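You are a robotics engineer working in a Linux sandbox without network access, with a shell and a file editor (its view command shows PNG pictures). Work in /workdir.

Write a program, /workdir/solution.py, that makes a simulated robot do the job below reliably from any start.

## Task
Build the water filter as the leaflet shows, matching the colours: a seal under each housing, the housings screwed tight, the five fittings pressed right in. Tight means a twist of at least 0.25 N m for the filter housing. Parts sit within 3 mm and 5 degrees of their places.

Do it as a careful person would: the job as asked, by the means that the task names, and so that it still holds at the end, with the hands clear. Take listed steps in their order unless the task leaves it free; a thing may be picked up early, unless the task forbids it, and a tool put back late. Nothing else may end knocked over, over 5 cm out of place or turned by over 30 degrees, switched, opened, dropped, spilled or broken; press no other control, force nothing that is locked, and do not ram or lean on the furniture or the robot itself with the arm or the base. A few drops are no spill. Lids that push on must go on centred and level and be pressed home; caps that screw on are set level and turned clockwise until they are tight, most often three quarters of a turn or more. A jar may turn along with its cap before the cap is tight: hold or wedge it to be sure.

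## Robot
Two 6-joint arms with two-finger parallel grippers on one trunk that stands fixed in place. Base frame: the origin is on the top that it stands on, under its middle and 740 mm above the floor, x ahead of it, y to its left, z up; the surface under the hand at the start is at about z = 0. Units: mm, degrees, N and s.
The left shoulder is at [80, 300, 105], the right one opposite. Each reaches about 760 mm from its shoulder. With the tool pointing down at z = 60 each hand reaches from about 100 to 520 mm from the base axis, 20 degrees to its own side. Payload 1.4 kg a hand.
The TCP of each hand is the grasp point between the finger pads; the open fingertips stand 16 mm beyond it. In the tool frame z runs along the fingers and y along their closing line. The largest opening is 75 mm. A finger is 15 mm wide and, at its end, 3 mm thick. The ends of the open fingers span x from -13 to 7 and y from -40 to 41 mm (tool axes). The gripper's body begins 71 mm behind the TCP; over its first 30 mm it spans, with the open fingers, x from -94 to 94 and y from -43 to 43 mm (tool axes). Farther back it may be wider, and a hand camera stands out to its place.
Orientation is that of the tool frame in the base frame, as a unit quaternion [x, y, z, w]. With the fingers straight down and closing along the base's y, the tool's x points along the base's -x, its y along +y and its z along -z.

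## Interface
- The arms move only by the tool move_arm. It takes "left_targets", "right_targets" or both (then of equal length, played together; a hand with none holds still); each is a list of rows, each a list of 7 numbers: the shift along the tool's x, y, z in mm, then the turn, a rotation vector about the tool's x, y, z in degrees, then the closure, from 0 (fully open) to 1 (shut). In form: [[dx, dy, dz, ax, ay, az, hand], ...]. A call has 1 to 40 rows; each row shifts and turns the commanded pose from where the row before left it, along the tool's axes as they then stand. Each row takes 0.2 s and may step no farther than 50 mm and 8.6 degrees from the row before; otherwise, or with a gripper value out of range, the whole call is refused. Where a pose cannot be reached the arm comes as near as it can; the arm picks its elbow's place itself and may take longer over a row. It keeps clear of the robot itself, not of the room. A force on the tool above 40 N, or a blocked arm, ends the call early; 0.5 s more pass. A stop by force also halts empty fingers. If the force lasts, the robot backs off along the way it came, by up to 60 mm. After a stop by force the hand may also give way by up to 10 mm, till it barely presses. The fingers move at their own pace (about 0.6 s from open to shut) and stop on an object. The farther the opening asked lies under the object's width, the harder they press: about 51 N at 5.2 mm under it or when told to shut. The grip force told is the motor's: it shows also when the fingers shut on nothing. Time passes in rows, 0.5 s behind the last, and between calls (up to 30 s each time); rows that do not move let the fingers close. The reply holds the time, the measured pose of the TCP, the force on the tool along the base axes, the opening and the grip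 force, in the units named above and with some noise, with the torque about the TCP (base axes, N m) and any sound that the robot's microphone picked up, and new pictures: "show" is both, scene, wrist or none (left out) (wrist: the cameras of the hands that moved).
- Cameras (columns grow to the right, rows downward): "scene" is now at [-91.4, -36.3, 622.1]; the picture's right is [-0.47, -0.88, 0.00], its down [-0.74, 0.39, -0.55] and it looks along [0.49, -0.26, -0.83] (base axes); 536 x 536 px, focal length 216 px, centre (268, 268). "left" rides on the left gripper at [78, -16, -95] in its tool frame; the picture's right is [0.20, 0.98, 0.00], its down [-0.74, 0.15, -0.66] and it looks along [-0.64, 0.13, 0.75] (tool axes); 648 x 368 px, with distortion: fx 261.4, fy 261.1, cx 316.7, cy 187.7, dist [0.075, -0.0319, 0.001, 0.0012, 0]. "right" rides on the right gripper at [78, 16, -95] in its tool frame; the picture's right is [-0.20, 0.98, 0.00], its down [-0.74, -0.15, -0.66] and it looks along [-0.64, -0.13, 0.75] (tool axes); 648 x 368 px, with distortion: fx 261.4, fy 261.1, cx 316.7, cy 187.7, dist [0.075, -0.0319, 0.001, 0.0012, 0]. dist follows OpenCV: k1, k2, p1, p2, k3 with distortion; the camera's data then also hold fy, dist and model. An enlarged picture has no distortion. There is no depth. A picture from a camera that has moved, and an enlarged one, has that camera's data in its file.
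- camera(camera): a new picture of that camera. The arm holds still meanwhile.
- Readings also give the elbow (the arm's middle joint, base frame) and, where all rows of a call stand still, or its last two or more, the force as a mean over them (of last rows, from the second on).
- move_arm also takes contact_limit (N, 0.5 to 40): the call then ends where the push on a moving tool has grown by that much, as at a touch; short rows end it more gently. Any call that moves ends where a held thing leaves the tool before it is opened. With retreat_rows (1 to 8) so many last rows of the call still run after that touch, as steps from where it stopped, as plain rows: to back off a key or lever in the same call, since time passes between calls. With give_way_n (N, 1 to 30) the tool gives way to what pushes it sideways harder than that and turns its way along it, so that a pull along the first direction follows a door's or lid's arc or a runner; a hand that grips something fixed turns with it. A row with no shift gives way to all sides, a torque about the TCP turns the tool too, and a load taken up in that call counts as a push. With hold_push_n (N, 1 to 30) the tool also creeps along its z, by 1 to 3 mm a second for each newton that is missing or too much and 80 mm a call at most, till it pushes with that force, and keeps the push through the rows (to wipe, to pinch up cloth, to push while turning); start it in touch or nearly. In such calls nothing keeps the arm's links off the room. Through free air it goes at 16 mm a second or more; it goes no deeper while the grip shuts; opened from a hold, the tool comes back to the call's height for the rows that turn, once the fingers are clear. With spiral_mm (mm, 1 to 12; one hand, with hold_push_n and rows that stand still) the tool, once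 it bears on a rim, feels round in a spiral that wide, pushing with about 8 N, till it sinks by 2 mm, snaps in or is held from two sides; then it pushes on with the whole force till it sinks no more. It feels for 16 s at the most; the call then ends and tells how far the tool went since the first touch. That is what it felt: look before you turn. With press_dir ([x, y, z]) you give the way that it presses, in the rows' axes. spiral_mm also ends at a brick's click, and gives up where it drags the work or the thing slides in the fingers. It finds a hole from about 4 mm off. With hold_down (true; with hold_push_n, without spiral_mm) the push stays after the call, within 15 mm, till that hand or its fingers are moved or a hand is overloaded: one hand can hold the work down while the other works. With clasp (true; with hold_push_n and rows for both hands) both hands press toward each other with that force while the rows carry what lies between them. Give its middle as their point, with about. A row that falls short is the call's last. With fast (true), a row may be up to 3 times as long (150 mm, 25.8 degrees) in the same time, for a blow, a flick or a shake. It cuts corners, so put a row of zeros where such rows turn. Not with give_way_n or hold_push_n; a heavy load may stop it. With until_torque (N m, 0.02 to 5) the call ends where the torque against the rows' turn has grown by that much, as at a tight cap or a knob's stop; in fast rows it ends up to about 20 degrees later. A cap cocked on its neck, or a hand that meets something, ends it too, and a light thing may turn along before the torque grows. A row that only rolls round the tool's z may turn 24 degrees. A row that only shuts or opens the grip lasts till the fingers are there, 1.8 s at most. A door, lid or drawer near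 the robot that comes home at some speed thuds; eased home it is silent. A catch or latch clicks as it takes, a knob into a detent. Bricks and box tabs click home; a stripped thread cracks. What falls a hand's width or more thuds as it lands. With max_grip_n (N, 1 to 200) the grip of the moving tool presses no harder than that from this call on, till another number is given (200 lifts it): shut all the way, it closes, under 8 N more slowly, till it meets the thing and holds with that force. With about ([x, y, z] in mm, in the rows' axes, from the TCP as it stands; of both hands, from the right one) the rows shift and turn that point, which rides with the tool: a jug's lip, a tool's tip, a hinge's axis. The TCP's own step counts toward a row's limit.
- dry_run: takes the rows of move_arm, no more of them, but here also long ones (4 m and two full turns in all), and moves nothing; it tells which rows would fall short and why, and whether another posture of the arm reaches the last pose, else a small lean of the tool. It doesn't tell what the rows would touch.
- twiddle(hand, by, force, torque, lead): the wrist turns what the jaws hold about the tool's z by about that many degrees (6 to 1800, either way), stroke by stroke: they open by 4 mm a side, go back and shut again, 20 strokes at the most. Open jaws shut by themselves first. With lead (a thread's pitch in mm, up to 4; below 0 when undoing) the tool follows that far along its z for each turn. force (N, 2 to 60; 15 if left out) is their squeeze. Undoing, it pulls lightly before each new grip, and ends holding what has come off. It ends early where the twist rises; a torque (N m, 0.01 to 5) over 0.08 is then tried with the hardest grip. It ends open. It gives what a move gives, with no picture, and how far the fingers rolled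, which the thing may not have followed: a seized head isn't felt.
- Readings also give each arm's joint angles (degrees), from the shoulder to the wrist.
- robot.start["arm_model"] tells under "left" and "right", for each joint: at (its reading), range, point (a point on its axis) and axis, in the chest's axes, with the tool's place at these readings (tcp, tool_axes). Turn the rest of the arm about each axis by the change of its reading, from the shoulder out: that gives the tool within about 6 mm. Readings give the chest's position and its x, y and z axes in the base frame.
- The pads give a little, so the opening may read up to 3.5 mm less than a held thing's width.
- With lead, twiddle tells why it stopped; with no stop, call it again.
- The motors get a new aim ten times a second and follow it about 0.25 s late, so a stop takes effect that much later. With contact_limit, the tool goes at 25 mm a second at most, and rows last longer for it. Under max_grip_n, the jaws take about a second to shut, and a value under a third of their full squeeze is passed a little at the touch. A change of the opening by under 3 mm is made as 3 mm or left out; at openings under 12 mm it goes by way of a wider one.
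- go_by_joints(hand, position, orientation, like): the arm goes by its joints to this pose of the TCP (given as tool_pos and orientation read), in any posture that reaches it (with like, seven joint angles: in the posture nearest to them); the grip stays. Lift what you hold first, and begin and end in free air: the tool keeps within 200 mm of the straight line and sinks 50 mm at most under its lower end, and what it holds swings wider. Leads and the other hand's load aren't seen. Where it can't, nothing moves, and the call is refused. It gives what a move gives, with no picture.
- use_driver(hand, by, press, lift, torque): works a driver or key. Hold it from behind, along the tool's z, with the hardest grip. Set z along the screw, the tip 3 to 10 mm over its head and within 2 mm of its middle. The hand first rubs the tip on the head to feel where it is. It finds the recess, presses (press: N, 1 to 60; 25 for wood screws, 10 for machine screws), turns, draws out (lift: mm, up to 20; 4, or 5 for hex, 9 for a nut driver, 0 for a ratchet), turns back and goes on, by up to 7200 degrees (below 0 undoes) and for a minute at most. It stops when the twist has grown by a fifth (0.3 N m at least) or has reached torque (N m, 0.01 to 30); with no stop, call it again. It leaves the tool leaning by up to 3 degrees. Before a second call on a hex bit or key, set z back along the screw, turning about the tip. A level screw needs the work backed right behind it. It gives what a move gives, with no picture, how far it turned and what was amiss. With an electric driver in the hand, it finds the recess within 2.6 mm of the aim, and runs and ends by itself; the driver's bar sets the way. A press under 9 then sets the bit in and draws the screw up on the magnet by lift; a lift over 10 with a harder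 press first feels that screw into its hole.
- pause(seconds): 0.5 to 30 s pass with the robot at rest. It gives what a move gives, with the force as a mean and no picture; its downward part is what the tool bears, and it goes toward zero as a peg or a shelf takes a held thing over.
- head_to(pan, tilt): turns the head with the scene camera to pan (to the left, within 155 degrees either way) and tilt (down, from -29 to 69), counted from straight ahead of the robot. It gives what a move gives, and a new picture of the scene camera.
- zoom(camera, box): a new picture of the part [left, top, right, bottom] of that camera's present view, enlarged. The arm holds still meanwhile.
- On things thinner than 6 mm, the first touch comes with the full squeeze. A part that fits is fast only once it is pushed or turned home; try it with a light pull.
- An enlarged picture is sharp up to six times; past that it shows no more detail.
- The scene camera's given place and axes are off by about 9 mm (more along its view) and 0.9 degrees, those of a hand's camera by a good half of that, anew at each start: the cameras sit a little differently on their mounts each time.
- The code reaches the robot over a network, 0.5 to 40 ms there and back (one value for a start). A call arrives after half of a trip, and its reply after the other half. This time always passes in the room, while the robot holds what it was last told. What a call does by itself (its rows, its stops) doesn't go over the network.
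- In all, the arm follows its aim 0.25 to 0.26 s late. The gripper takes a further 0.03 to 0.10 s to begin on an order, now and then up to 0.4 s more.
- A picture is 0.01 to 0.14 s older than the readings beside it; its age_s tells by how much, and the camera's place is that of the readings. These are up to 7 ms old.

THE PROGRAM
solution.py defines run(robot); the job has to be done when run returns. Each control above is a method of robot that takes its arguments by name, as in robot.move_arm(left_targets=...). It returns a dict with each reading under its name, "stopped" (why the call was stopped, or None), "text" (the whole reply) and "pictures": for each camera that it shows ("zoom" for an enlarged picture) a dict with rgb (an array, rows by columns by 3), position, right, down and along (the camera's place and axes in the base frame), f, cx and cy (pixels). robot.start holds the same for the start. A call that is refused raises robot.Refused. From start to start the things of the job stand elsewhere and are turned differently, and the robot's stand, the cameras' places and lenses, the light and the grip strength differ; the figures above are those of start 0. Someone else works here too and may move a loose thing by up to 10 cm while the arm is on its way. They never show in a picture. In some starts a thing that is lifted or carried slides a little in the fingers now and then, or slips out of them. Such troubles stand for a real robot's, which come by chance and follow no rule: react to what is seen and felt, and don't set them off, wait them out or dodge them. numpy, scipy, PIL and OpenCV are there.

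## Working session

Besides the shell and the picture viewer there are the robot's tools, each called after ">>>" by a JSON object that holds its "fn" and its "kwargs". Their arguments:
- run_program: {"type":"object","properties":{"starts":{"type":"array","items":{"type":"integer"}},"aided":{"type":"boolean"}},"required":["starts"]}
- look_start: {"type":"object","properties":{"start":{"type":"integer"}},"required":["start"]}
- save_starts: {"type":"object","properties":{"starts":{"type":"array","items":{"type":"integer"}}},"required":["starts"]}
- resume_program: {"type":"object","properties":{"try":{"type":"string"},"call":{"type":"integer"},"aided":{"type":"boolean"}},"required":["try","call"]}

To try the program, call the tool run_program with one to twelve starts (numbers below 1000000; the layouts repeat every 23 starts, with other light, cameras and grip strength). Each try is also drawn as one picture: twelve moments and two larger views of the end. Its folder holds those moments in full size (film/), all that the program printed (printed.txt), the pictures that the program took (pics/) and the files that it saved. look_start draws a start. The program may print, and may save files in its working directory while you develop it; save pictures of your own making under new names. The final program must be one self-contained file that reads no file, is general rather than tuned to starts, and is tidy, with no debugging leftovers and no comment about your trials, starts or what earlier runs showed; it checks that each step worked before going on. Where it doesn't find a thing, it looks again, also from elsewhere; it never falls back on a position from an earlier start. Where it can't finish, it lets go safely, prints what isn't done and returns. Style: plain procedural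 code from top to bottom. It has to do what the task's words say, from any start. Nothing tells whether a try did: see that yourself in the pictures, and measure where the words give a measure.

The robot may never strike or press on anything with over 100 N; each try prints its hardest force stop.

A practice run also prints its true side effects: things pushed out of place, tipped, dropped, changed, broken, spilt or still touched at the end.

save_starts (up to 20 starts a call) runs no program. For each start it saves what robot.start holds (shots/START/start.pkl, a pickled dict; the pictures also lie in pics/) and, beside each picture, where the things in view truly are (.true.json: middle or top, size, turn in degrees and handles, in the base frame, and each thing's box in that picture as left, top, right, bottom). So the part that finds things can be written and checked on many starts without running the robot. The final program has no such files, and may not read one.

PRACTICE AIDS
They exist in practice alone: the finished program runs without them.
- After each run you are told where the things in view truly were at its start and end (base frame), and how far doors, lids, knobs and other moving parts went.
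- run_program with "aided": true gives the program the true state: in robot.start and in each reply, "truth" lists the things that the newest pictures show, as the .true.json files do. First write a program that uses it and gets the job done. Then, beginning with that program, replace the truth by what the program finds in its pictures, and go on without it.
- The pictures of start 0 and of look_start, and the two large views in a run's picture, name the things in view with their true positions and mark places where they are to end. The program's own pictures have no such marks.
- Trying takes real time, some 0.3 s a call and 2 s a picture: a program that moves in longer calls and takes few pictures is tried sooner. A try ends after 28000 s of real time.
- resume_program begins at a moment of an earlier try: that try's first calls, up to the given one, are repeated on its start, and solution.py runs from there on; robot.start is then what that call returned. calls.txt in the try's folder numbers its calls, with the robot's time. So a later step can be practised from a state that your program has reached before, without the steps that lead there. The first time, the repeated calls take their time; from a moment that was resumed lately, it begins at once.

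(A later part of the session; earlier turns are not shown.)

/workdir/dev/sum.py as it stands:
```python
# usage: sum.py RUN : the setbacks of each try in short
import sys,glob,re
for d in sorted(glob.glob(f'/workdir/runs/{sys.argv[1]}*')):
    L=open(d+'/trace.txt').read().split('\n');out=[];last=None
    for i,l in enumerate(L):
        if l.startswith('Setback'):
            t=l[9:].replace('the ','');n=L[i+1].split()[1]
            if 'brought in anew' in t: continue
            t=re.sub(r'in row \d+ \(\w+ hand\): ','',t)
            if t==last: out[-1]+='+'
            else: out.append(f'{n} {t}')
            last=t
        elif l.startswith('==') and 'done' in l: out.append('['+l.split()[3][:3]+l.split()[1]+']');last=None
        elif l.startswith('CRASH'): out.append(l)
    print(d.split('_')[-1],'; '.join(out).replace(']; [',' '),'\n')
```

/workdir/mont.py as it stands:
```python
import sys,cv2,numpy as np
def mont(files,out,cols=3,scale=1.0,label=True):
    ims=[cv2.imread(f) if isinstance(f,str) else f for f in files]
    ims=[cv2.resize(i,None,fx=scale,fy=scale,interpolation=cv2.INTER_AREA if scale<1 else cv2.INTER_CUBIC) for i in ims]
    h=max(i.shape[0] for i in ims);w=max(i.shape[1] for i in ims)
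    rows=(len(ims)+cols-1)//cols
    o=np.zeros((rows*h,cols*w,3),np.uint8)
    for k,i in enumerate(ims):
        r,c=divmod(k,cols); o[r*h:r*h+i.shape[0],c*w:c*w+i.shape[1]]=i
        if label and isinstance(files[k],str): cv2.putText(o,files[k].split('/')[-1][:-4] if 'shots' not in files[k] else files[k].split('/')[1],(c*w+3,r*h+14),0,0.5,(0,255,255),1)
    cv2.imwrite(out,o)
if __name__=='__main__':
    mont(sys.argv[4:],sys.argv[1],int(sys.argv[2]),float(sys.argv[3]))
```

```bash
cd /workdir && cat src/j_*.py src/k_*.py
```

```text
# ---------------------------------------------------------------- finding things again

def sight_held(hand, p):
    """Finds the held thing in its hand's picture, where it may have slid, and tells whether it is still there."""
    arm = now.arms[hand]
    kind, view, down = arm.held.kind, inv(arm.eye), -arm.tool[2, :3] * [1, 0, 1]
    m, small = SHAPES[kind], kind in SOCKETS and kind != 'spout'
    spread = (3, 3, 2, 8, 8, 8) if kind == 'seal' else (2, 1, 2, 1.5, 1.5, 2) if kind in SOCKETS else (3, 1, 3, 2, 6, 2)

    def fit(guess, handicap):
        prior = belief(guess, inv(guess)[:3, 3], spread, m['round'] or kind == 'spout')
        T, score, _ = track(m, view @ guess, p, [6, 4, 2.5, 1.5, 1][small:], prior)
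        return score - handicap, T

    fits = [fit(arm.in_hand, 0)]
    if fits[0][0] < (.36 if small else .55):
        fits += [fit(shift(*slide * down) @ turn(1, tilt * DEG) @ arm.in_hand @ turn(2, swing * DEG), .2 if small else .08)
                 for slide in (-7, 0, 7, 14, 21) for tilt in (-12, 0, 12) for swing in ((-15, 0, 15) if kind == 'spout' else (0,))]
    score, T = max(fits, key=lambda found: found[0])
    print('  held', len(now.log), f'{score:.2f}', untwist(arm.eye @ T @ inv(arm.in_hand))[:3], f'{angle_between((arm.eye @ T)[:3, 2], arm.in_hand[:3, 2]) / DEG:.1f}', arm.opening)  #dbg
    now.notes.append(('fit', len(now.log), kind, T, score))  #dbg
    if arm.opening > 3 and score > .28:
        arm.in_hand = arm.eye @ T
    return arm.opening > 3


def move_base(T):
    for thing in now.things:
        if thing.seat:
            thing.pose = T @ inv(now.base) @ thing.pose
    now.base = T


def forget(thing, spot):
    now.things = [it for it in now.things if it is not thing]
    now.hints.append((thing.kind, spot, 110))
    now.stale = True


def review(p, but=None):
    """Notices tall loose things that are no longer where they were."""
    for thing in things_of('housing', *NECKS):
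        if thing is not but and not thing.seat and thing.pose is not None:
            shown, share = agreement(p, thing.kind, thing.pose)
            print('  review', len(now.log), thing.kind, middle(thing), f'{shown:.2f} {share:.2f}') if shown > .6 and share < .45 else 0  #dbg
            if shown > .6 and share < .2:
                forget(thing, middle(thing))


def observe(hand, but=None):
    """A hand picture with all that is known entered in it, but for one thing; 'base' is the base's pose as it shows it."""
    arm, p = now.arms[hand], look(hand)
    if arm.held:
        p['held'] = sight_held(hand, p)
        account_for(p, arm.held.kind, arm.tool @ arm.in_hand)
    for thing in now.things:
        if thing is not but and thing.pose is not None:
            account_for(p, thing.kind, thing.pose)
    T, score, info = sight_base(p, 1)
    p['base'], p['base seen'] = p['pose'] @ T if score > .35 else now.base, score > .35
    moved = untwist(inv(now.base) @ p['base'])
    doubt = np.diag(np.linalg.inv(info[np.ix_([0, 1, 5], [0, 1, 5])] + 1e-6 * np.eye(3))) ** .5 / [.5, .5, .25 * DEG]
    trusty = score > .5 and doubt.max() < 1 and size(arm.force) < 7 and size(p['base'][:3, 3] - p['pose'][:3, 3]) < 330
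    if trusty and (size(moved[:2]) > 4 or abs(moved[5]) > 1.5 * DEG):
        print('  BASE MOVED', len(now.log), f'{score:.2f}', moved * [1, 1, 1, 57, 57, 57])  #dbg
        move_base(levelled(p['base']))
    account_for(p, 'base', p['base'])
    p['base score'] = score  #dbg
    review(p, but)
    return p


def resight(p, thing):
    """Finds a loose thing again in a picture, where it was or near there; tells whether it did."""
    def merit(score, T):
        return score + .3 * (agreement(p, kind, T)[1] - .5)

    kind = thing.kind
    score, T = settle(kind, thing.pose, p, [10, 6, 4, 2.5, 1.5, 1], (20, 20, 1.5, 2, 2, 90))
    score = merit(score, T) - .2 * (kind == 'spout')
    for fits in candidates(kind, p, middle(thing), 130):
        for other, S in fits:
            apart = size(apply(S, SHAPES[kind]['centre']) - middle(thing))
            if other > .25 and (apart < 40 or score < .4) and merit(other, S) - .05 > score and plausible(kind, S, thing):
                score, T = merit(other, S) - .05, S
        if score > SURE + .1:
            break
    print('  seen', len(now.log), kind, f'{score:.2f} {agreement(p, kind, T)[1]:.2f}', apply(T, SHAPES[kind]['centre']), apply(T, SHAPES[kind]['centre']) - middle(thing), T[:3, 2])  #dbg
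    now.notes.append(('fit', len(now.log), kind, inv(p['pose']) @ T, score))  #dbg
    if score > .4:
        thing.pose = T
    else:
        forget(thing, middle(thing))
    return score > .4


def overview(p):
    """Enters the robot and all that is known into a scene picture."""
    p['pose'] = now.scene['pose']
    mask_robot(p)
    account_for(p, 'base', now.base)
    for thing in now.things:
        account_for(p, thing.kind, thing.pose)
    return p


def rescan():
    """Parks the arms and goes over the table again with the scene camera."""
    for hand in SIDE:
        park(hand)
    find_things(overview(mosaic()), now.base[:3, 3], 520)
    now.stale = False


def in_sight(camera, spots, tops):
    """How well a hand's camera at this pose shows each of the spots, given the heights of what stands on the table."""
    x, y, z = apply(inv(camera), spots).T
    shown = (abs(x) < z) & (y > -.6 * z) & (y < .25 * z)
    for height in (20, 28, 45, 70, 100, 135):
        point = spots + (camera[:3, 3] - spots) * (height - spots[:, 2:]) / (camera[2, 3] - spots[:, 2:])
        i, j = np.clip((point - CELLS[0, 0])[:, :2] / CELL + .5, 0, np.array(tops.shape) - 1).astype(int).T
        shown &= tops[i, j] < height
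    return shown * np.clip((480 - size(spots - camera[:3, 3])) / 240, 0, 1)


def search(views):
    """Looks for the missing things with the hands' cameras, where they are likeliest to be."""
    tops, solids = np.zeros(CELLS.shape[:2]), obstacles('right')
    for height in (4, 20, 28, 45, 70, 100, 135):
        tops[np.min([distance(solid, CELLS + [0, 0, height]) for solid in solids], 0) < 0] = height
    x, y = CELLS[..., 0], CELLS[..., 1]
    spaced = (x % 20 == 0) & (y % 20 == 0) & (x > 20) & (y > now.wall) & (y < 300) & (now.fields[0][2] > 0) & (tops < 40)
    spots = CELLS[spaced] + (tops[spaced, None] + 8) * UP
    usual, left = (.06 + now.unseen[spaced] + (now.fields[1][2][spaced] < 9)) * (tops[spaced] == 0) + .02, np.ones(len(spots))
    for _ in range(views):
        if not missing():
            break
        hope = left * (usual + sum(np.exp(-(size(spots - spot) / radius) ** 2) * 3000 / radius ** 1.7
                                   for kind, spot, radius in now.hints if kind in missing()))
        options = [(hand, q, in_sight(forward(hand, q) @ now.arms[hand].eye, spots, tops))
                   for spot in RNG.choice(spots, 5, p=hope / hope.sum()) for hand in hands()
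                   for q in viewpoints(hand, spot, 170, 340, 55 * DEG, 45)[:25]]
        if options:
            hand, q, shown = max(options, key=lambda option: option[2] @ hope)
            left *= 1 - .85 * shown
            print('  search', len(now.log), hand, missing(), (shown * hope) @ spots / (shown @ hope), f'{shown @ hope:.0f} of {hope.sum():.0f}')  #dbg
            if attempt(travel, hand, q):
                find_things(observe(hand), forward(hand, q)[:3, 3], 420)
    now.hints = [hint for hint in now.hints if hint[0] in missing()]
    map_room(now.scene)


# ---------------------------------------------------------------- picking things up and laying them down

GRIP_FORCE = {'seal': 14, 'yellow': 30, 'black': 30, 'orange': 30, 'housing': 40}


def reach(plan):
    """Brings the open hand in front of the thing and looks at it from there; gives the tool's pose for the grip, if that still suits."""
    hand, thing, grasp = plan.hand, plan.thing, plan.grasp
    cost = rate_picks(hand, thing, thing.pose, [grasp])[:, 0]
    tool = spun(thing.kind, thing.pose)[cost.argmin()] @ grasp.tool
    travel(hand, inverse(hand, tool @ shift(*grasp.back))[0], grasp.opening)
    if not resight(observe(hand, thing), thing) or now.stale:
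        return None
    tools = spun(thing.kind, thing.pose) @ grasp.tool
    change = untwist(inv(tool) @ tools)
    again = rate_picks(hand, thing, thing.pose, [grasp])[:, 0]
    again[(size(change[:, :3]) > 12) | (size(change[:, 3:]) > 20 * DEG)] = np.inf
    return tools[again.argmin()] if again.min() < 1.3 * cost.min() + 4 else None


def pick(plan, tool):
    """Grips the thing, lifts it and checks that it came along."""
    hand, thing, grasp = plan.hand, plan.thing, plan.grasp
    arm = now.arms[hand]
    thing.trouble[hand] += 2
    pinpoint(hand, tool @ shift(*grasp.back * .8), tool, (0, 0, 0), 1.5)
    drive(hand, line(hand, tool), 8, still=2)
    if short_of(hand, tool) > 2.8 and learn_sag(hand, inverse(hand, tool)[0], .6):
        drive(hand, line(hand, tool), 8, still=2)
    print('  at', len(now.log), (inv(tool) @ arm.tool)[:3, 3], arm.force)  #dbg
    if short_of(hand, tool) > 7:
        print(f'Something is in the way to the {thing.kind}')
    else:
        if thing.kind == 'seal':
            drive(hand, line(hand, raised(tool, -2.5)), 5, press=3.5, still=2)
        grip(hand, 0, GRIP_FORCE.get(thing.kind, 55))
    print('  grip', len(now.log), arm.opening, grasp.width, (inv(tool) @ arm.tool)[:3, 3], arm.force)  #dbg
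    if arm.closure < 1 or arm.opening < 3 or abs(arm.opening - grasp.width) > 7 and not grasp.odd:
        grip(hand, grasp.opening)
        drive(hand, line(hand, tool @ shift(*grasp.back)), 12)
        require(False, f'the fingers missed the {thing.kind}')
    in_hand = twist(untwist(inv(arm.tool) @ tool) * [1, 0, 1, 0, 1, 0]) @ inv(grasp.tool)
    arm.held, arm.in_hand, arm.grasp, arm.doubts = thing, in_hand, grasp, 2 * grasp.odd
    source, thing.pose = thing.pose, None
    drive(hand, line(hand, raised(tool, LIFT)), 10)
    p = observe(hand)
    if not p['held']:
        arm.held, thing.pose = None, source
        resight(observe(hand, thing), thing)
        require(False, f'the {thing.kind} did not come along')
    thing.trouble[hand] -= 2


def check_hold(hand, p):
    """Notices a thing that has left the fingers."""
    arm = now.arms[hand]
    thing = arm.held
    if not p['held']:
        forget(thing, arm.tool[:3, 3] * [1, 1, 0])
        arm.held = None
        require(False, f'the {thing.kind} has slipped out')


def present_grasp(hand):
    arm = now.arms[hand]
    return SimpleNamespace(**dict(vars(arm.grasp), tool=inv(arm.in_hand), width=max(arm.opening, 4.7)))


def let_go(hand):
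    """Opens the fingers and backs off."""
    arm = now.arms[hand]
    thing = arm.held
    thing.pose, arm.held = arm.tool @ arm.in_hand, None
    grip(hand, min(max(arm.opening + 11, 16), 75))
    drive(hand, line(hand, arm.tool @ shift(*arm.grasp.back)), 10)
    return thing


def lay_down(hand, seat):
    """Lays the held thing where it can be gripped anew for its seat; failing that, as it hangs from the fingers."""
    arm = now.arms[hand]
    m, options = SHAPES[arm.held.kind], [(hand, [present_grasp(hand)], np.zeros(1))]
    down = turn(1, np.pi)
    hanging = raised(down, 3 - lowest(down, carried(hand) + [0, 0, 0, 1])) @ arm.in_hand
    plan = (plan_relay(arm.held, seat, options, RELAY_COST + 2, m['rests'][:2])
            or plan_relay(arm.held, seat, options, 50, [hanging]))
    require(plan, f'there is no room to lay the {arm.held.kind} down')
    print('  LAY', len(now.log), f'{plan.cost:.1f}', plan.place[:3, 3], plan.place[:3, 2])  #dbg
    travel(hand, inverse(hand, raised(plan.place, LIFT) @ inv(arm.in_hand))[0])
    check_hold(hand, observe(hand))
    tool = plan.place @ inv(arm.in_hand)
    drive(hand, line(hand, raised(tool, -1.5 - np.clip(lowest(tool, carried(hand)), -8, 8))), 7, still=2)
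    thing = let_go(hand)
    thing.pose = plan.place
    resight(observe(hand, thing), thing)


def fetch(kind, seat):
    """Picks up a loose thing of this kind, the one that is easiest to bring to the seat; gives the plan for it."""
    for _ in range(6):
        review(overview(picture(order('camera', camera='scene')['pictures']['scene'])))
        if now.stale:
            rescan()
            search(3)
        if all(thing.seat for thing in things_of(kind)):
            search(12)
        loose = [thing for thing in things_of(kind) if not thing.seat]
        require(loose, f'no {kind} is to be found')
        plan = plan_fetch(loose, seat)
        require(plan, f'the {kind} cannot be reached')
        print('PLAN', len(now.log), kind, f'{plan.cost:.1f}', plan.hand, middle(plan.thing), 'relay' * (plan.place is not None), 'odd' * plan.grasp.odd, inv(plan.grasp.tool)[:3, 2], inv(plan.grasp.tool)[:3, 3], plan.grasp.back)  #dbg
        tool = reach(plan)
        if tool is not None:
            pick(plan, tool)
            return plan
    require(False, f'the {kind} does not keep still')
```

```bash
cd /workdir && cat src/l_*.py src/z_*.py
```

```text
# ---------------------------------------------------------------- mounting things on the base

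TIGHT = .34  # N m of twist beyond that of free turning
MISSES = np.mgrid[-4:4.1:.25, -4:4.1:.25, :1].reshape(3, -1).T  # where an opening may be, from where it appears to be
TURNING = dict(GRASPS, housing=np.array([
    SimpleNamespace(tool=G, width=width, opening=opening, cost=cost, back=np.zeros(3)) for height in (97, 88, 76)
    for G, width, opening, cost in across(56, (height,), (0,), spare=14, leans=range(-60, 61, 15), cost=(97 - height) / 20)]))


def seat_for(kind, colour):
    """A thing's place on the base, with heights counted from there.

    turned counts a housing's steps of ten degrees.
    It is brought in at rise, meets the rim unless it is centred to within play, is in once it is below inside,
    and is lowered to short with the given push.
    """
    if kind in SOCKETS:
        pose, heights, push = SOCKETS[kind][0] @ shift(0, 0, SOCKET_TOP - 15), (24, 15, 9.5, 1.5, 1.1), 9
    else:
        pose = NECKS[colour] @ shift(0, 0, DECK)
        heights, push = {'seal': ((28, 15, 18, 13, 1.6), 0), 'housing': ((104, 15, 13.2, 10, 1.6), 4)}.get(kind, ((32, 23, 12, 0, 2.4), 2))
    return SimpleNamespace(kind=kind, colour=colour, pose=pose, push=push, thing=None, hand=None,
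                           sits=False, snapped=False, tight=False, turned=0, **dict(zip(('rise', 'rim', 'inside', 'short', 'play'), heights)))


def offset_from(hand, seat):
    """Looks at the held thing over its seat; gives the seat's place and the thing's offset from it."""
    arm, p = now.arms[hand], observe(hand)
    require(p['held'], f'the {seat.kind} has slipped out')
    require(p['base seen'], 'the base is not to be seen')
    place = (p['base'] @ seat.pose)[:3, 3]
    print('  off', len(now.log), f"base {p['base score']:.2f}", place - (now.base @ seat.pose)[:3, 3], (arm.tool @ arm.in_hand)[:3, 3] - place, (arm.tool @ arm.in_hand)[:2, 2] / DEG, arm.force)  #dbg
    return place, (arm.tool @ arm.in_hand)[:3, 3] - place


def push_home(hand, seat, tool):
    """Pushes the fitting that the hand holds harder and harder, till it snaps in."""
    arm, q, push = now.arms[hand], inverse(hand, tool)[0], 16
    for _ in range(7):
        seat.snapped = seat.snapped or 'snap' in drive(hand, [q], 5, press=push, still=2)['text']
        print('  push', len(now.log), f'{push:.0f}', seat.snapped, (inv(tool) @ now.arms[hand].tool)[:3, 3], now.arms[hand].force)  #dbg
        if seat.snapped or size(arm.force) > 35 or push > 36:
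            break
        push += min(4.5, 36.5 - size(arm.force))
    drive(hand, [q], 12, press=1)


def insert(hand, seat, spin):
    """Lowers the held thing into its seat, trying other spots as long as it meets the rim."""
    arm, fitting = now.arms[hand], seat.kind in SOCKETS
    odds, aim = np.exp(-(size(MISSES) / 2.2) ** 2), np.zeros(3)
    catches = np.exp(-(size(MISSES[:, None] - MISSES) / seat.play) ** 4)

    def tool_at(height):
        facing = arm.tool @ arm.in_hand if SHAPES[seat.kind]['round'] else now.base @ seat.pose @ spin
        return shift(*place + aim + height * UP) @ turn(2, np.arctan2(facing[1, 0], facing[0, 0])) @ inv(arm.in_hand)

    planned = arm.in_hand
    place, off = offset_from(hand, seat)
    require(size(apply(arm.in_hand @ inv(planned), [(0, 0, 0), (0, 0, -60)]) - [(0, 0, 0), (0, 0, -60)]).max() < 9,
            f'the {seat.kind} has slid in the fingers')
    if seat.kind == 'housing':
        pinpoint(hand, tool_at(seat.rise), tool_at(seat.rise - 12), arm.in_hand[:3, 3], 2)
        drive(hand, line(hand, tool_at(78)), 8, still=2)
        require(short_of(hand, tool_at(78)) < 10, 'the housing has caught on the cartridge')
    for _ in range(12 if fitting else 4):
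        drive(hand, line(hand, tool_at(seat.rim + 8)), 10, still=2)
        place, off = offset_from(hand, seat)
        pinpoint(hand, tool_at(seat.rim + 4), tool_at(seat.rim - 6), arm.in_hand[:3, 3], seat.play * .6)
        path = line(hand, tool_at(seat.short - 1))
        seat.snapped = 'snap' in drive(hand, [*path, path[-1]], 5, press=[0] * len(path) + [seat.push], still=2)['text']
        place, off = offset_from(hand, seat)
        if seat.snapped or off[2] < seat.inside and size(off[:2]) < (2 if seat.kind == 'seal' else 5):
            break
        require(off[2] < seat.rim + 7, f'something is in the way of the {seat.kind}')
        drive(hand, line(hand, tool_at(seat.rim + 3)), 10)
        ray = place + off - (arm.tool @ arm.eye)[:3, 3]
        odds *= 1 - .8 * np.exp(-(size(MISSES - off * [1, 1, 0]) / seat.play) ** 4)
        odds *= np.exp(-(size(MISSES + ray * [1, 1, 0] * np.clip(seat.rim - off[2], -2, 2) / ray[2]) / 4) ** 2)
        aim = MISSES[(catches @ odds).argmax()]
        print('  MISS', len(now.log), 'next', aim)  #dbg
    else:
        require(not fitting, f'the {seat.kind} does not go in')
    if fitting and rate_pushes(hand, arm.tool @ arm.in_hand, [present_grasp(hand)])[0] < 6:
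        push_home(hand, seat, tool_at(0))
    elif seat.push:
        drive(hand, line(hand, tool_at(off[2] + 1))[-1:], 12)


def stand_off(hand, thing):
    """Brings a hand's camera to where it sees a thing well, this hand's if it can; gives that hand."""
    near = 120 + SHAPES[thing.kind]['reach'] / 2
    for far, steep in ((near + 110, 55), (near + 200, 75)):
        for viewer in sorted(hands(), key=lambda other: other != hand):
            choice = viewpoints(viewer, middle(thing), near, far, steep * DEG, 25)
            if len(choice) and attempt(travel, viewer, choice[abs(size((choice - now.arms[viewer].q) * SWEEP) - 160).argmin()]):
                return viewer
    return hand


def measure(seat):
    """The seated thing's pose from its seat, as the hand's camera shows it from here or else from nearby; None if it is not seen."""
    thing, play = seat.thing, .3 if seat.kind in SOCKETS else 1
    facing = levelled(inv(now.base) @ thing.pose)[:3, :3]
    for view in range(4):
        if view:
            seat.hand = stand_off(seat.hand, thing)
        p = observe(seat.hand, thing)
        T = p['base'] @ seat.pose
        T[:3, :3] = T[:3, :3] @ facing
        yaws = [0] if SHAPES[thing.kind]['round'] else range(-40 - 40 * view, 41 + 40 * view, 10)
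        guesses = [raised(T, height) @ turn(2, yaw * DEG) for height in (0, 6, 12) for yaw in yaws]
        score, S = max((settle(thing.kind, S, p, [4, 2.5, 1.5, 1], (play, play, 4, 1, 1, 20)) for S in guesses), key=lambda fit: fit[0])
        found = inv(p['base'] @ seat.pose) @ S
        now.notes.append(('fit', len(now.log), thing.kind, inv(p['pose']) @ S, score))  #dbg
        print('  measured', len(now.log), f"{score:.2f} base {p['base score']:.2f}", untwist(found) * [1, 1, 1, 57, 57, 57])  #dbg
        if score > .45 and p['base seen']:
            thing.pose = now.base @ seat.pose @ shift(0, 0, found[2, 3]) @ turn(2, untwist(levelled(found))[5])
            return found
    return None


def holder():
    return next((hand for hand, arm in now.arms.items() if arm.held), None)


def still_outside(hand, seat):
    """Whether the hand still holds the thing and has not got it into its seat."""
    arm, p = now.arms[hand], observe(hand)
    off = (arm.tool @ arm.in_hand - p['base'] @ seat.pose)[:3, 3]
    return p['held'] and not seat.snapped and (off[2] > seat.inside or size(off[:2]) > 8)


def bring(seat):
    """Brings a thing to its seat, by way of the table where it has to be gripped anew, and lets go of it there."""
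    for _ in range(5):
        plan = None if holder() else fetch(seat.kind, seat)
        hand = holder()
        arm = now.arms[hand]
        cost = rate_seats(hand, arm.held, seat, [present_grasp(hand)])[:, 0]
        if arm.doubts < 2 and cost.min() < (40 if plan is None or plan.place is None else 2):
            break
        lay_down(hand, seat)
    require(arm.held, f'the {seat.kind} cannot be brought to its place')
    spin = SPINS[cost.argmin()]
    print('SEAT', len(now.log), seat.kind, f'{cost.min():.1f}', cost.argmin() * 15)  #dbg
    checkpoint('held ' + seat.kind)  #dbg
    arm.doubts += 1
    travel(hand, inverse(hand, raised(now.base @ seat.pose @ spin, seat.rise + 4) @ inv(arm.in_hand))[0])
    if not attempt(insert, hand, seat, spin) and still_outside(hand, seat):
        arm.held.trouble[hand] += 1.5
        drive(hand, line(hand, raised(arm.tool, max(5, seat.rise + seat.pose[2, 3] - (arm.tool @ arm.in_hand)[2, 3]))), 10)
        require(False, f'the {seat.kind} has to be brought in anew')
    arm.held.seat, seat.thing, seat.hand = seat, arm.held, hand
    let_go(hand)


def unseat(seat, complaint):
    """Takes a thing that turns out not to be in its seat for a loose one again."""
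    thing = seat.thing
    thing.seat = seat.thing = None
    seat.sits, seat.turned = False, 0
    resight(observe(seat.hand, thing), thing)
    require(False, complaint)


def mount(seat):
    """Puts a thing in its seat and checks how it sits."""
    if not seat.thing:
        bring(seat)
    found = measure(seat)
    height = found[2, 3] if found is not None else 0 if seat.kind in SOCKETS else np.inf
    if not seat.snapped and height > (13.3 if seat.kind == 'housing' else 11 if seat.kind in SOCKETS else 3):
        unseat(seat, f'the {seat.kind} does not sit right')
    seat.sits = True
    checkpoint('mounted ' + seat.kind)  #dbg


def plan_stroke(thing, angles):
    """The hand and grasp that can best turn a seated thing, and through which of the angles."""
    grasps, best = TURNING[thing.kind], (np.inf,)
    for hand in hands():
        cost = rate_holds(hand, thing, thing.pose @ turn(2, angles), grasps, 0)
        for first in range(36 if thing.kind == 'housing' else 1):
            total = (np.maximum.accumulate(cost[first:])[1:] / 2 + [grasp.cost for grasp in grasps] + thing.trouble[hand]
                     + 2.5 * angles[-1] / (angles[first + 1:, None] - angles[first]))
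            last, g = np.unravel_index(total.argmin(), total.shape)
            best = min(best, (total.min(), hand, grasps[g], angles[first:first + last + 2]), key=lambda plan: plan[0])
    require(len(best) > 1, f'the {thing.kind} cannot be turned')
    print('STROKE', len(now.log), f'{best[0]:.1f}', best[1], inv(best[2].tool)[:3, 2], inv(best[2].tool)[:3, 3], best[3][[0, -1]] / DEG)  #dbg
    return best[1:]


def close_in(hand, thing, grasp, angles):
    """Brings the open fingers round a seated thing; gives the postures that turn it through the angles."""
    tools = thing.pose @ turn(2, angles) @ grasp.tool
    path = np.array(way_out(hand, inverse(hand, tools[0])[0], hand_balls(hand, grasp.opening), obstacles(hand)))
    was = now.base @ thing.seat.pose
    travel(hand, path[-1], grasp.opening)
    drive(hand, path[-1:], 8)
    correction = shift(*(observe(hand)['base'] @ thing.seat.pose - was)[:3, 3])
    require(size(correction[:3, 3]) < 9, 'the base has moved')
    drive(hand, inverse(hand, correction @ forward(hand, path[::-1]))[0], 9, still=2)
    return inverse(hand, correction @ tools)[0]


def tighten(seat):
    """Screws a housing down, stroke by stroke, till the twist rises, and checks that it has come down."""
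    thing = seat.thing
    hand, grasp, angles = plan_stroke(thing, -10 * DEG * np.arange(61))
    arm, stroke, seat.hand = now.arms[hand], close_in(hand, thing, grasp, angles), hand
    felt, squeeze, limit, at = [.06] * 3, 26, seat.turned + 200, 0
    while felt[-1] < np.median(felt) + TIGHT and seat.turned < limit:
        if at == 0:
            grip(hand, 0, squeeze)
            require(abs(arm.opening - grasp.width) < 6, 'the fingers missed the housing')
        some = stroke[at + 1:at + (4 if seat.turned < 75 else 2)]
        drive(hand, some, 15, press=squeeze / 6, max_grip_n=squeeze)
        at, seat.turned = at + len(some), seat.turned + len(some)
        felt.append(arm.torque[2])
        print('  turn', len(now.log), seat.turned, (inv(forward(hand, some[-1])) @ arm.tool)[:3, 3], arm.force, (arm.torque * 100).round(), arm.opening)  #dbg
        if felt[-1] > np.median(felt) + TIGHT / 2:
            squeeze = min(squeeze + 10, 56)
        if at == len(stroke) - 1 and felt[-1] < np.median(felt) + TIGHT:
            drive(hand, some[-1:], 15, still=0)
            grip(hand, grasp.opening)
            drive(hand, stroke[::-1], 28, still=2)
            at = 0
    drive(hand, stroke[at:at + 1], 15, still=0)
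    grip(hand, grasp.opening)
    withdraw(hand)
    found = measure(seat)
    require(seat.turned < limit and (found is None or found[2, 3] < 8), 'the housing is not tight')
    seat.tight = True


def press(seat):
    """Grips a fitting anew that has not snapped into its socket yet, and pushes it home."""
    thing, options = seat.thing, []
    poses, grasps = spun(thing.kind, thing.pose), GRASPS[thing.kind]
    for hand in hands():
        cost = rate_holds(hand, thing, poses, grasps, 0) + rate_pushes(hand, poses, grasps) + [grasp.cost for grasp in grasps]
        options.append((cost.min() + thing.trouble[hand], hand, *np.unravel_index(cost.argmin(), cost.shape)))
    cost, hand, spin, g = min(options)
    print('PRESS', len(now.log), f'{cost:.1f}', hand, inv(grasps[g].tool)[:3, 2], inv(grasps[g].tool)[:3, 3])  #dbg
    require(cost < np.inf, f'the {thing.kind} cannot be pressed')
    thing.trouble[hand] += 1.5
    seat.hand = hand
    q = close_in(hand, thing, grasps[g], np.array([spin * 15 * DEG]))[0]
    grip(hand, 0, 55)
    gripped = now.arms[hand].opening > 3
    if gripped:
        push_home(hand, seat, raised(forward(hand, q), (now.base @ seat.pose - thing.pose)[2, 3]))
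    grip(hand, grasps[g].opening)
    withdraw(hand)
    found = measure(seat)
    if found is None and not gripped:
        unseat(seat, f'the {thing.kind} is not in its socket')
    require(seat.snapped or found is not None and found[2, 3] < 1.5, f'the {thing.kind} is not pressed home')
    seat.snapped = True


def align(seat):
    """Turns a fitting in its socket till it points as the leaflet shows."""
    thing = seat.thing
    for _ in range(9):
        found = measure(seat)
        require(found is not None, f'the {thing.kind} is not to be seen')
        angle = -untwist(found)[5]
        if abs(angle) < 2.2 * DEG:
            return
        seat.hand, grasp, angles = plan_stroke(thing, np.linspace(0, angle, 2 + int(abs(angle) / (10 * DEG))))
        stroke = close_in(seat.hand, thing, grasp, angles)
        grip(seat.hand, 0)
        drive(seat.hand, stroke, 8, press=1, still=2)
        thing.pose = thing.pose @ turn(2, angles[-1])
        grip(seat.hand, grasp.opening)
        withdraw(seat.hand)
    require(False, f'the {thing.kind} does not point the right way')


# ---------------------------------------------------------------- the job

def recover():
    """Gets both hands clear after a setback and finds out whether they still hold anything."""
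    for hand, arm in now.arms.items():
        if size(arm.q - PARK) > .15:
            if arm.held:
                attempt(check_hold, hand, observe(hand))
            elif arm.closure == 1:
                attempt(grip, hand, min(arm.opening + 12, 75))
            attempt(withdraw, hand)


def complete(seat):
    """Does what is left to do at a seat."""
    if not seat.sits:
        mount(seat)
    if seat.kind == 'housing' and not seat.tight:
        tighten(seat)
    if seat.kind in SOCKETS and not seat.snapped:
        press(seat)
    if not SHAPES[seat.kind]['round']:
        align(seat)


def plan_job():
    """The seats in the leaflet's order; of the necks, the one farthest from the arms comes first."""
    necks = sorted(NECKS, key=lambda colour: -min(size((now.base @ NECKS[colour])[:2, 3] - (60, y)) for y in (-300, 300)))
    fittings = [seat_for(kind, SOCKETS[kind][1]) for kind in ('bung', 'gauge', 'elbow', 'spout', 'knob')]
    now.seats = [seat_for(kind or colour, colour) for kind in ('seal', None, 'housing') for colour in necks] + fittings
    now.seats += [seat for seat in fittings if not SHAPES[seat.kind]['round']]  # a last look at which way they point


def build():
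    while now.seats:
        setbacks = 0
        while not attempt(complete, now.seats[0]):
            recover()
            setbacks += 1
            require(len(now.log) < 2600, 'too long')  #dbg
            require(setbacks < 10, f'giving up on the {now.seats[0].kind}')
        seat = now.seats[0]  #dbg
        now.seats.pop(0)
        checkpoint('done ' + seat.kind)  #dbg


def prepare():
    survey()
    calibrate()
    search(8)
    plan_job()
    checkpoint('prepared')  #dbg


def run(robot):
    wake(robot)
    if attempt(prepare):
        attempt(build)
        for seat in now.seats:
            print(f'Not done: the {seat.kind} at the {seat.colour} seat')
    else:
        print('Not done: nothing has been built')
    if holder():
        attempt(lay_down, holder(), now.seats[0])
    for hand in SIDE:
        attempt(park, hand)
```

```bash
cd /workdir && python dev/sum.py 043 2>&1 | cut -c1-170 | head -170; cat dev/M.py; cat dev/debug.py
```

```text
start23 [sea69 sea90 sea109 ora131 yel175 bla198 hou315]; 452 right arm could not reach a place; [hou463]; 491 base is not to be seen+; [hou621]; 714 left arm was stopped

start24 [sea80 sea102 sea123 yel164 bla188 ora214 hou332 hou465]; 542 housing does not sit right; 553 housing cannot be reached++++++++; 561 giving up on housing 

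start25 [sea77 sea97 sea116 ora140 yel162 bla185 hou302]; 336 housing has caught on cartridge+; [hou492]; 539 base is not to be seen+; 571 left arm could not reach a plac

start26 [sea69 sea88 sea107 yel128 bla159 ora182 hou300 hou435 hou577 bun648 gau683 elb771]; 871 spout does not go in+; 1050 spout cannot be brought to its place++; 1308 

start27 [sea90 sea109 sea129 ora150 bla194 yel217 hou336]; 365 housing has slid in fingers; [hou473]; 520 base is not to be seen+++; [hou679 bun724 gau750]; 794 left arm 

start28 [sea83 sea105 sea125 yel145 bla171 ora192 hou309]; 341 base is not to be seen+++; [hou533]; 574 housing has caught on cartridge+; [hou747]; 755 fingers missed bun

start29 [sea72 sea92 sea111 yel134 bla157 ora178 hou302]; 333 base is not to be seen+++; 413 housing has caught on cartridge+; [hou553 hou719]; 779 bung does not keep sti

start30 [sea70 sea91]; 99 right arm was stopped held thing left tool; 100 seal has slipped out; 143 fingers missed seal++; [sea203 yel227 bla249 ora275]; 287 housing has 

start31 27 right arm was stopped arm was blocked; [sea91 sea111]; 123 right arm was stopped held thing left tool; 124 seal has slipped out; 174 no seal is to be found++++

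start32 [sea86 sea105 sea125 yel149 bla174 ora196 hou316]; 345 left arm was stopped held thing left tool; 349 housing has slipped out; 386 base is not to be seen+; 396 th

start33 32 seal cannot be reached+++++++++; 41 giving up on seal 

start34 [sea68 sea87 sea106 ora130 bla152]; 171 right arm was stopped arm was blocked (forearm on something outside); [yel212 hou350]; 385 housing has caught on cartridge

import sys,zlib,traceback,glob,pickle,time,json;sys.path.insert(0,'/workdir')
for _f in sorted(glob.glob('/workdir/src/*.py')): exec(compile(open(_f).read(),_f,'exec'))
from mont import mont
np.set_printoptions(precision=2,suppress=True,linewidth=200)
def runlog(d): return pickle.load(open(d+'/log.pkl','rb'))
def runpic(d,L,i,cam):
    p=dict(L[i][2]['pictures'][cam]);f=f'{d}/pics/{i:03d}_{cam}.png';p['rgb']=cv2.imread(f)[...,::-1].copy();return p
def old_survey(d):
    L=runlog(d);sc=runpic(d,L,2,'scene');n=[i for i,l in enumerate(L) if l[0]=='camera'][0]
    big=cv2.resize(sc['rgb'],None,fx=4,fy=4,interpolation=cv2.INTER_CUBIC)
    for i in range(3,n):
        u,v=L[i][1]['box'][:2];t=runpic(d,L,i,'zoom')['rgb'];o=big[4*v:4*v+536,4*u:4*u+536];o[:]=np.clip(t*(o.mean((0,1))/t.mean((0,1))),0,255)
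    b=np.array([L[i][1]['box'] for i in range(3,n)])*4;u,v=b[:,:2].min(0);U,V=b[:,2:].max(0)
    return dict(sc,rgb=big[v:V,u:U].copy(),f=sc['f']*4,cx=sc['cx']*4-u,cy=sc['cy']*4-v),L[n][2]['truth']
SURV=sorted(glob.glob('/workdir/runs/00[89]_start*'))
KIND={'filter base':'base','seal ring':'seal','sediment cartridge':'yellow','carbon cartridge':'black','resin cartridge':'orange','filter housing':'housing','inlet elbow':'elbow','pressure gauge':'gauge','drain bung':'bung','tap knob':'knob','swan spout':'spout'}
def show(p,g=1.4): return np.clip(p['image'][...,::-1]*g,0,255).astype(np.uint8)
def paint(im,p,m,Tc,col=(0,255,255),z=1,screens=()):
    c=outline(m,Tc,p,600)
    for u in (pixel(p,apply(Tc,c['points']))+.5)*z-.5: cv2.circle(im,tuple(np.round(u).astype(int).tolist()),1 if z>1 else 0,col,-1)
def crop(p,m,Tc,n=260,screens=(),pad=1.4):
    uv=pixel(p,apply(Tc,m['faces'].reshape(-1,3)));w=min(np.ptp(uv,axis=0).max()*pad,700);c=(uv.min(0)+uv.max(0))/2;z=n/w
    A=np.array([[z,0,n/2-z*c[0]],[0,z,n/2-z*c[1]]]);im=cv2.warpAffine(show(p),A,(n,n),flags=cv2.INTER_CUBIC)
    for u in pixel(p,apply(Tc,outline(m,Tc,p,150)['points'])): cv2.circle(im,tuple(np.round(A@np.r_[u,1]).astype(int).tolist()),1,(0,255,255),-1)
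    return im
PAL=np.array([(150,120,90),(255,255,255),(0,0,0),(0,0,220),(0,130,255),(0,230,230),(90,150,190),(0,170,0),(255,50,0),(255,200,120)],np.uint8)
def load(path):
    vars(now).update(pickle.loads(zlib.decompress(open(path,'rb').read())));now.log=[];now.notes=[]
def looks_of(run):
    d=glob.glob(f'/workdir/runs/{run}*')[0];log,notes=pickle.load(open(d+'/log.pkl','rb'))
    looks=[n for n in notes if n[0]=='look'];files=sorted(glob.glob(d+'/pics/*_right.png')+glob.glob(d+'/pics/*_left.png'),key=lambda f:int(f.split('/')[-1].split('_')[0]))[-len(looks):]
    for n,fn in zip(looks,files):
        p=picture(dict(n[8],rgb=cv2.imread(fn)[...,::-1].copy()));p['screens'].append(screen(p,apply(inv(n[4]),hand_faces(n[5]))));p['pose']=n[3];p['n']=n[2];p['note']=n
        yield p
def sheet(ims,k):
    ims=list(ims);ims+=[ims[0]*0]*(-len(ims)%k);cv2.imwrite('/tmp/a.png',np.vstack([np.hstack(ims[i:i+k]) for i in range(0,len(ims),k)]))
def checkpoint(name=''): pass
def states(d): return sorted(glob.glob(d+'/state_*.pkl'),key=lambda f:int(f.split('_')[-1][:-4]))
def state_before(d,n):
    fs=states(d);ok=[f for f in fs if int(f.split('_')[-1][:-4])<=n];load(ok[-1] if ok else fs[0]);return (ok or fs)[-1 if ok else 0]


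import pickle, time, traceback, zlib
cv2.setNumThreads(1)
np.set_printoptions(precision=1, suppress=True, linewidth=200)


def state():
    d = {k: v for k, v in vars(now).items() if k not in ('robot', 'log', 'notes')}
    if 'scene' in d:
        d['scene'] = {k: v for k, v in d['scene'].items() if k not in ('image', 'screens', 'known')}
    return zlib.compress(pickle.dumps(d), 1)


def checkpoint(name=''):
    n = len(now.log)
    open(f'state_{n}.pkl', 'wb').write(state())
    print('==', n, name, 'cpu %.0f' % time.process_time(), 't %.0f' % max([l[2].get('time_s', 0) for l in now.log if l] + [0]), flush=True)


def dump():
    pickle.dump((now.log, now.notes), open('log.pkl', 'wb'))


def restore(robot, path):
    vars(now).update(pickle.loads(zlib.decompress(open(path, 'rb').read())))
    now.robot, now.notes = robot, []
    vars(now).setdefault('stale', False)
    for seat in now.seats:
        vars(seat).update(vars(seat_for(seat.kind, seat.colour)), **{k: v for k, v in vars(seat).items() if k in ('thing', 'snapped', 'turned', 'hand', 'sits', 'tight')})
    now.log = [None] * int(path.split('_')[-1][:-4])
    take_readings(robot.start)


def quietly(job):
    """Sends the debug prints to trace.txt and shows only the setbacks."""
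    import sys
    out, sys.stdout = sys.stdout, open('trace.txt', 'w', buffering=1)
    try:
        job()
    except BaseException:
        print('CRASH', ' | '.join(l.strip() for l in traceback.format_exc().splitlines() if not set(l) <= set(' ~^'))[-600:])
    finally:
        sys.stdout = out
        dump()
        lines = [l for l in open('trace.txt') if l.startswith(('Setback', 'Not done', 'CRASH'))]
        print(''.join([l[9:] for l in lines if l.startswith('Setback')][:6] + [l for l in lines if l.startswith('Not')][:1] + [l for l in lines if l.startswith('CRASH')]), 'calls', len(now.log), 'cpu %.0f' % time.process_time())


if 'run' in globals():
    real_run = run

    def run(robot):
        quietly(lambda: real_run(robot))
```

```bash
cd /workdir && cat dev/sum.py dev/tr.sh dev/pick.py; python dev/sum.py 043 2>&1 | cut -c170-700 | grep -v '^$'; ls runs/043_start26 | head -40
```

```text
# usage: sum.py RUN : the setbacks of each try in short
import sys,glob,re
for d in sorted(glob.glob(f'/workdir/runs/{sys.argv[1]}*')):
    L=open(d+'/trace.txt').read().split('\n');out=[];last=None
    for i,l in enumerate(L):
        if l.startswith('Setback'):
            t=l[9:].replace('the ','');n=L[i+1].split()[1]
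            if 'brought in anew' in t: continue
            t=re.sub(r'in row \d+ \(\w+ hand\): ','',t)
            if t==last: out[-1]+='+'
            else: out.append(f'{n} {t}')
            last=t
        elif l.startswith('==') and 'done' in l: out.append('['+l.split()[3][:3]+l.split()[1]+']');last=None
        elif l.startswith('CRASH'): out.append(l)
    print(d.split('_')[-1],'; '.join(out).replace(']; [',' '),'\n')
#!/bin/bash
# usage: tr.sh RUN from to [regex to drop]
awk -v a=$2 -v b=$3 '{ if ($1!="Setback:" && match($0,/ [0-9]+ /)) { n=substr($0,RSTART+1,RLENGTH-2)+0 } if (n>=a && n<=b) print }' /workdir/runs/$1*/trace.txt | grep -vE "^   at [0-9]+ \[.[a-z]|^  turn|^== .* held|${4:-XXXX}" | cut -c1-150 | sed 's/  */ /g'
# usage: pick.py RUN:n,n RUN:n ... : hand pictures with fits from several runs
exec(open('/workdir/dev/M.py').read())
ims=[]
for a in sys.argv[1:]:
    run,ns=a.split(':');ns=[int(n) for n in ns.split(',')]
    d=glob.glob(f'/workdir/runs/{run}*')[0];log,notes=pickle.load(open(d+'/log.pkl','rb'))
    looks=[n for n in notes if n[0]=='look'];files=sorted(glob.glob(d+'/pics/*_right.png')+glob.glob(d+'/pics/*_left.png'),key=lambda f:int(f.split('/')[-1].split('_')[0]))[-len(looks):]
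    for want in ns:
        n,fn=min(zip(looks,files),key=lambda x:abs(x[0][2]-want))
        h,i=n[1:3];p=picture(dict(n[8],rgb=cv2.imread(fn)[...,::-1].copy()))
        p['screens'].append(screen(p,apply(inv(n[4]),hand_faces(n[5]))))
        im=show(p,1.25);txt=f'{run[-2:]}:{i}'
        for f in notes:
            if f[0]=='fit' and f[1]==i: paint(im,p,SHAPES[f[2]],f[3],(0,255,0) if f[2]=='base' else (0,255,255));txt+=f' {f[2]} {f[4]:.2f}'
        cv2.putText(im,txt,(5,20),0,.6,(0,0,255),2);ims.append(im)
sheet(ims,2 if len(ims)<5 else 3)
d arm was blocked; [bun736 gau773]; 800 there is no clear way+; [elb857 spo937 kno996 elb1007]; 1011 there is no clear way++; [spo1023] 
ce; [hou692 bun749 gau811 elb896 spo966]; 1023 left arm was stopped arm was blocked++++++; 1103 right arm was stopped force on tool passed its limit at 42 N (readings are from after stop); 1115 left arm was stopped arm was blocked; [kno1136 elb1139 spo1142] 
 spout cannot be reached++++; 1314 giving up on spout 
 was stopped arm was blocked; [elb824]; 835 spout has slid in fingers; 926 something is in way of spout; 947 spout cannot be reached+++++++; 954 giving up on spout 
ng; 761 bung cannot be reached++++++++; 770 giving up on bung 
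ill+; 869 fingers missed bung+++; 914 right hand did not get to its place; 924 fingers missed bung++; 962 giving up on bung 
 slid in fingers; [hou419 hou599]; 617 fingers missed housing; 626 housing cannot be reached++++++++; 636 giving up on housing 
+++++; 478 giving up on seal 
here is no clear way; 457 base is not to be seen++; 489 there is no clear way+; 499 giving up on housing 
e; 391 base is not to be seen; 416 housing has caught on cartridge+; 450 left arm was stopped held thing left tool; 451 housing has slipped out; 469 housing cannot be reached; [hou634]; 697 base is not to be seen+; [hou829 bun895 gau924]; 1061 elbow cannot be brought to its place+++++++; 1814 base is not to be seen+; 1824 giving up on elbow 
calls.txt
film
film.png
log.pkl
pics
printed.txt
solution.py
state_107.pkl
state_117.pkl
state_128.pkl
state_139.pkl
state_159.pkl
state_170.pkl
state_182.pkl
state_195.pkl
state_210.pkl
state_300.pkl
state_329.pkl
state_345.pkl
state_435.pkl
state_462.pkl
state_48.pkl
state_485.pkl
state_577.pkl
state_59.pkl
state_619.pkl
state_632.pkl
state_648.pkl
state_669.pkl
state_683.pkl
state_69.pkl
state_724.pkl
state_736.pkl
state_771.pkl
state_78.pkl
state_782.pkl
state_875.pkl
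state_88.pkl
state_97.pkl
trace.txt
```

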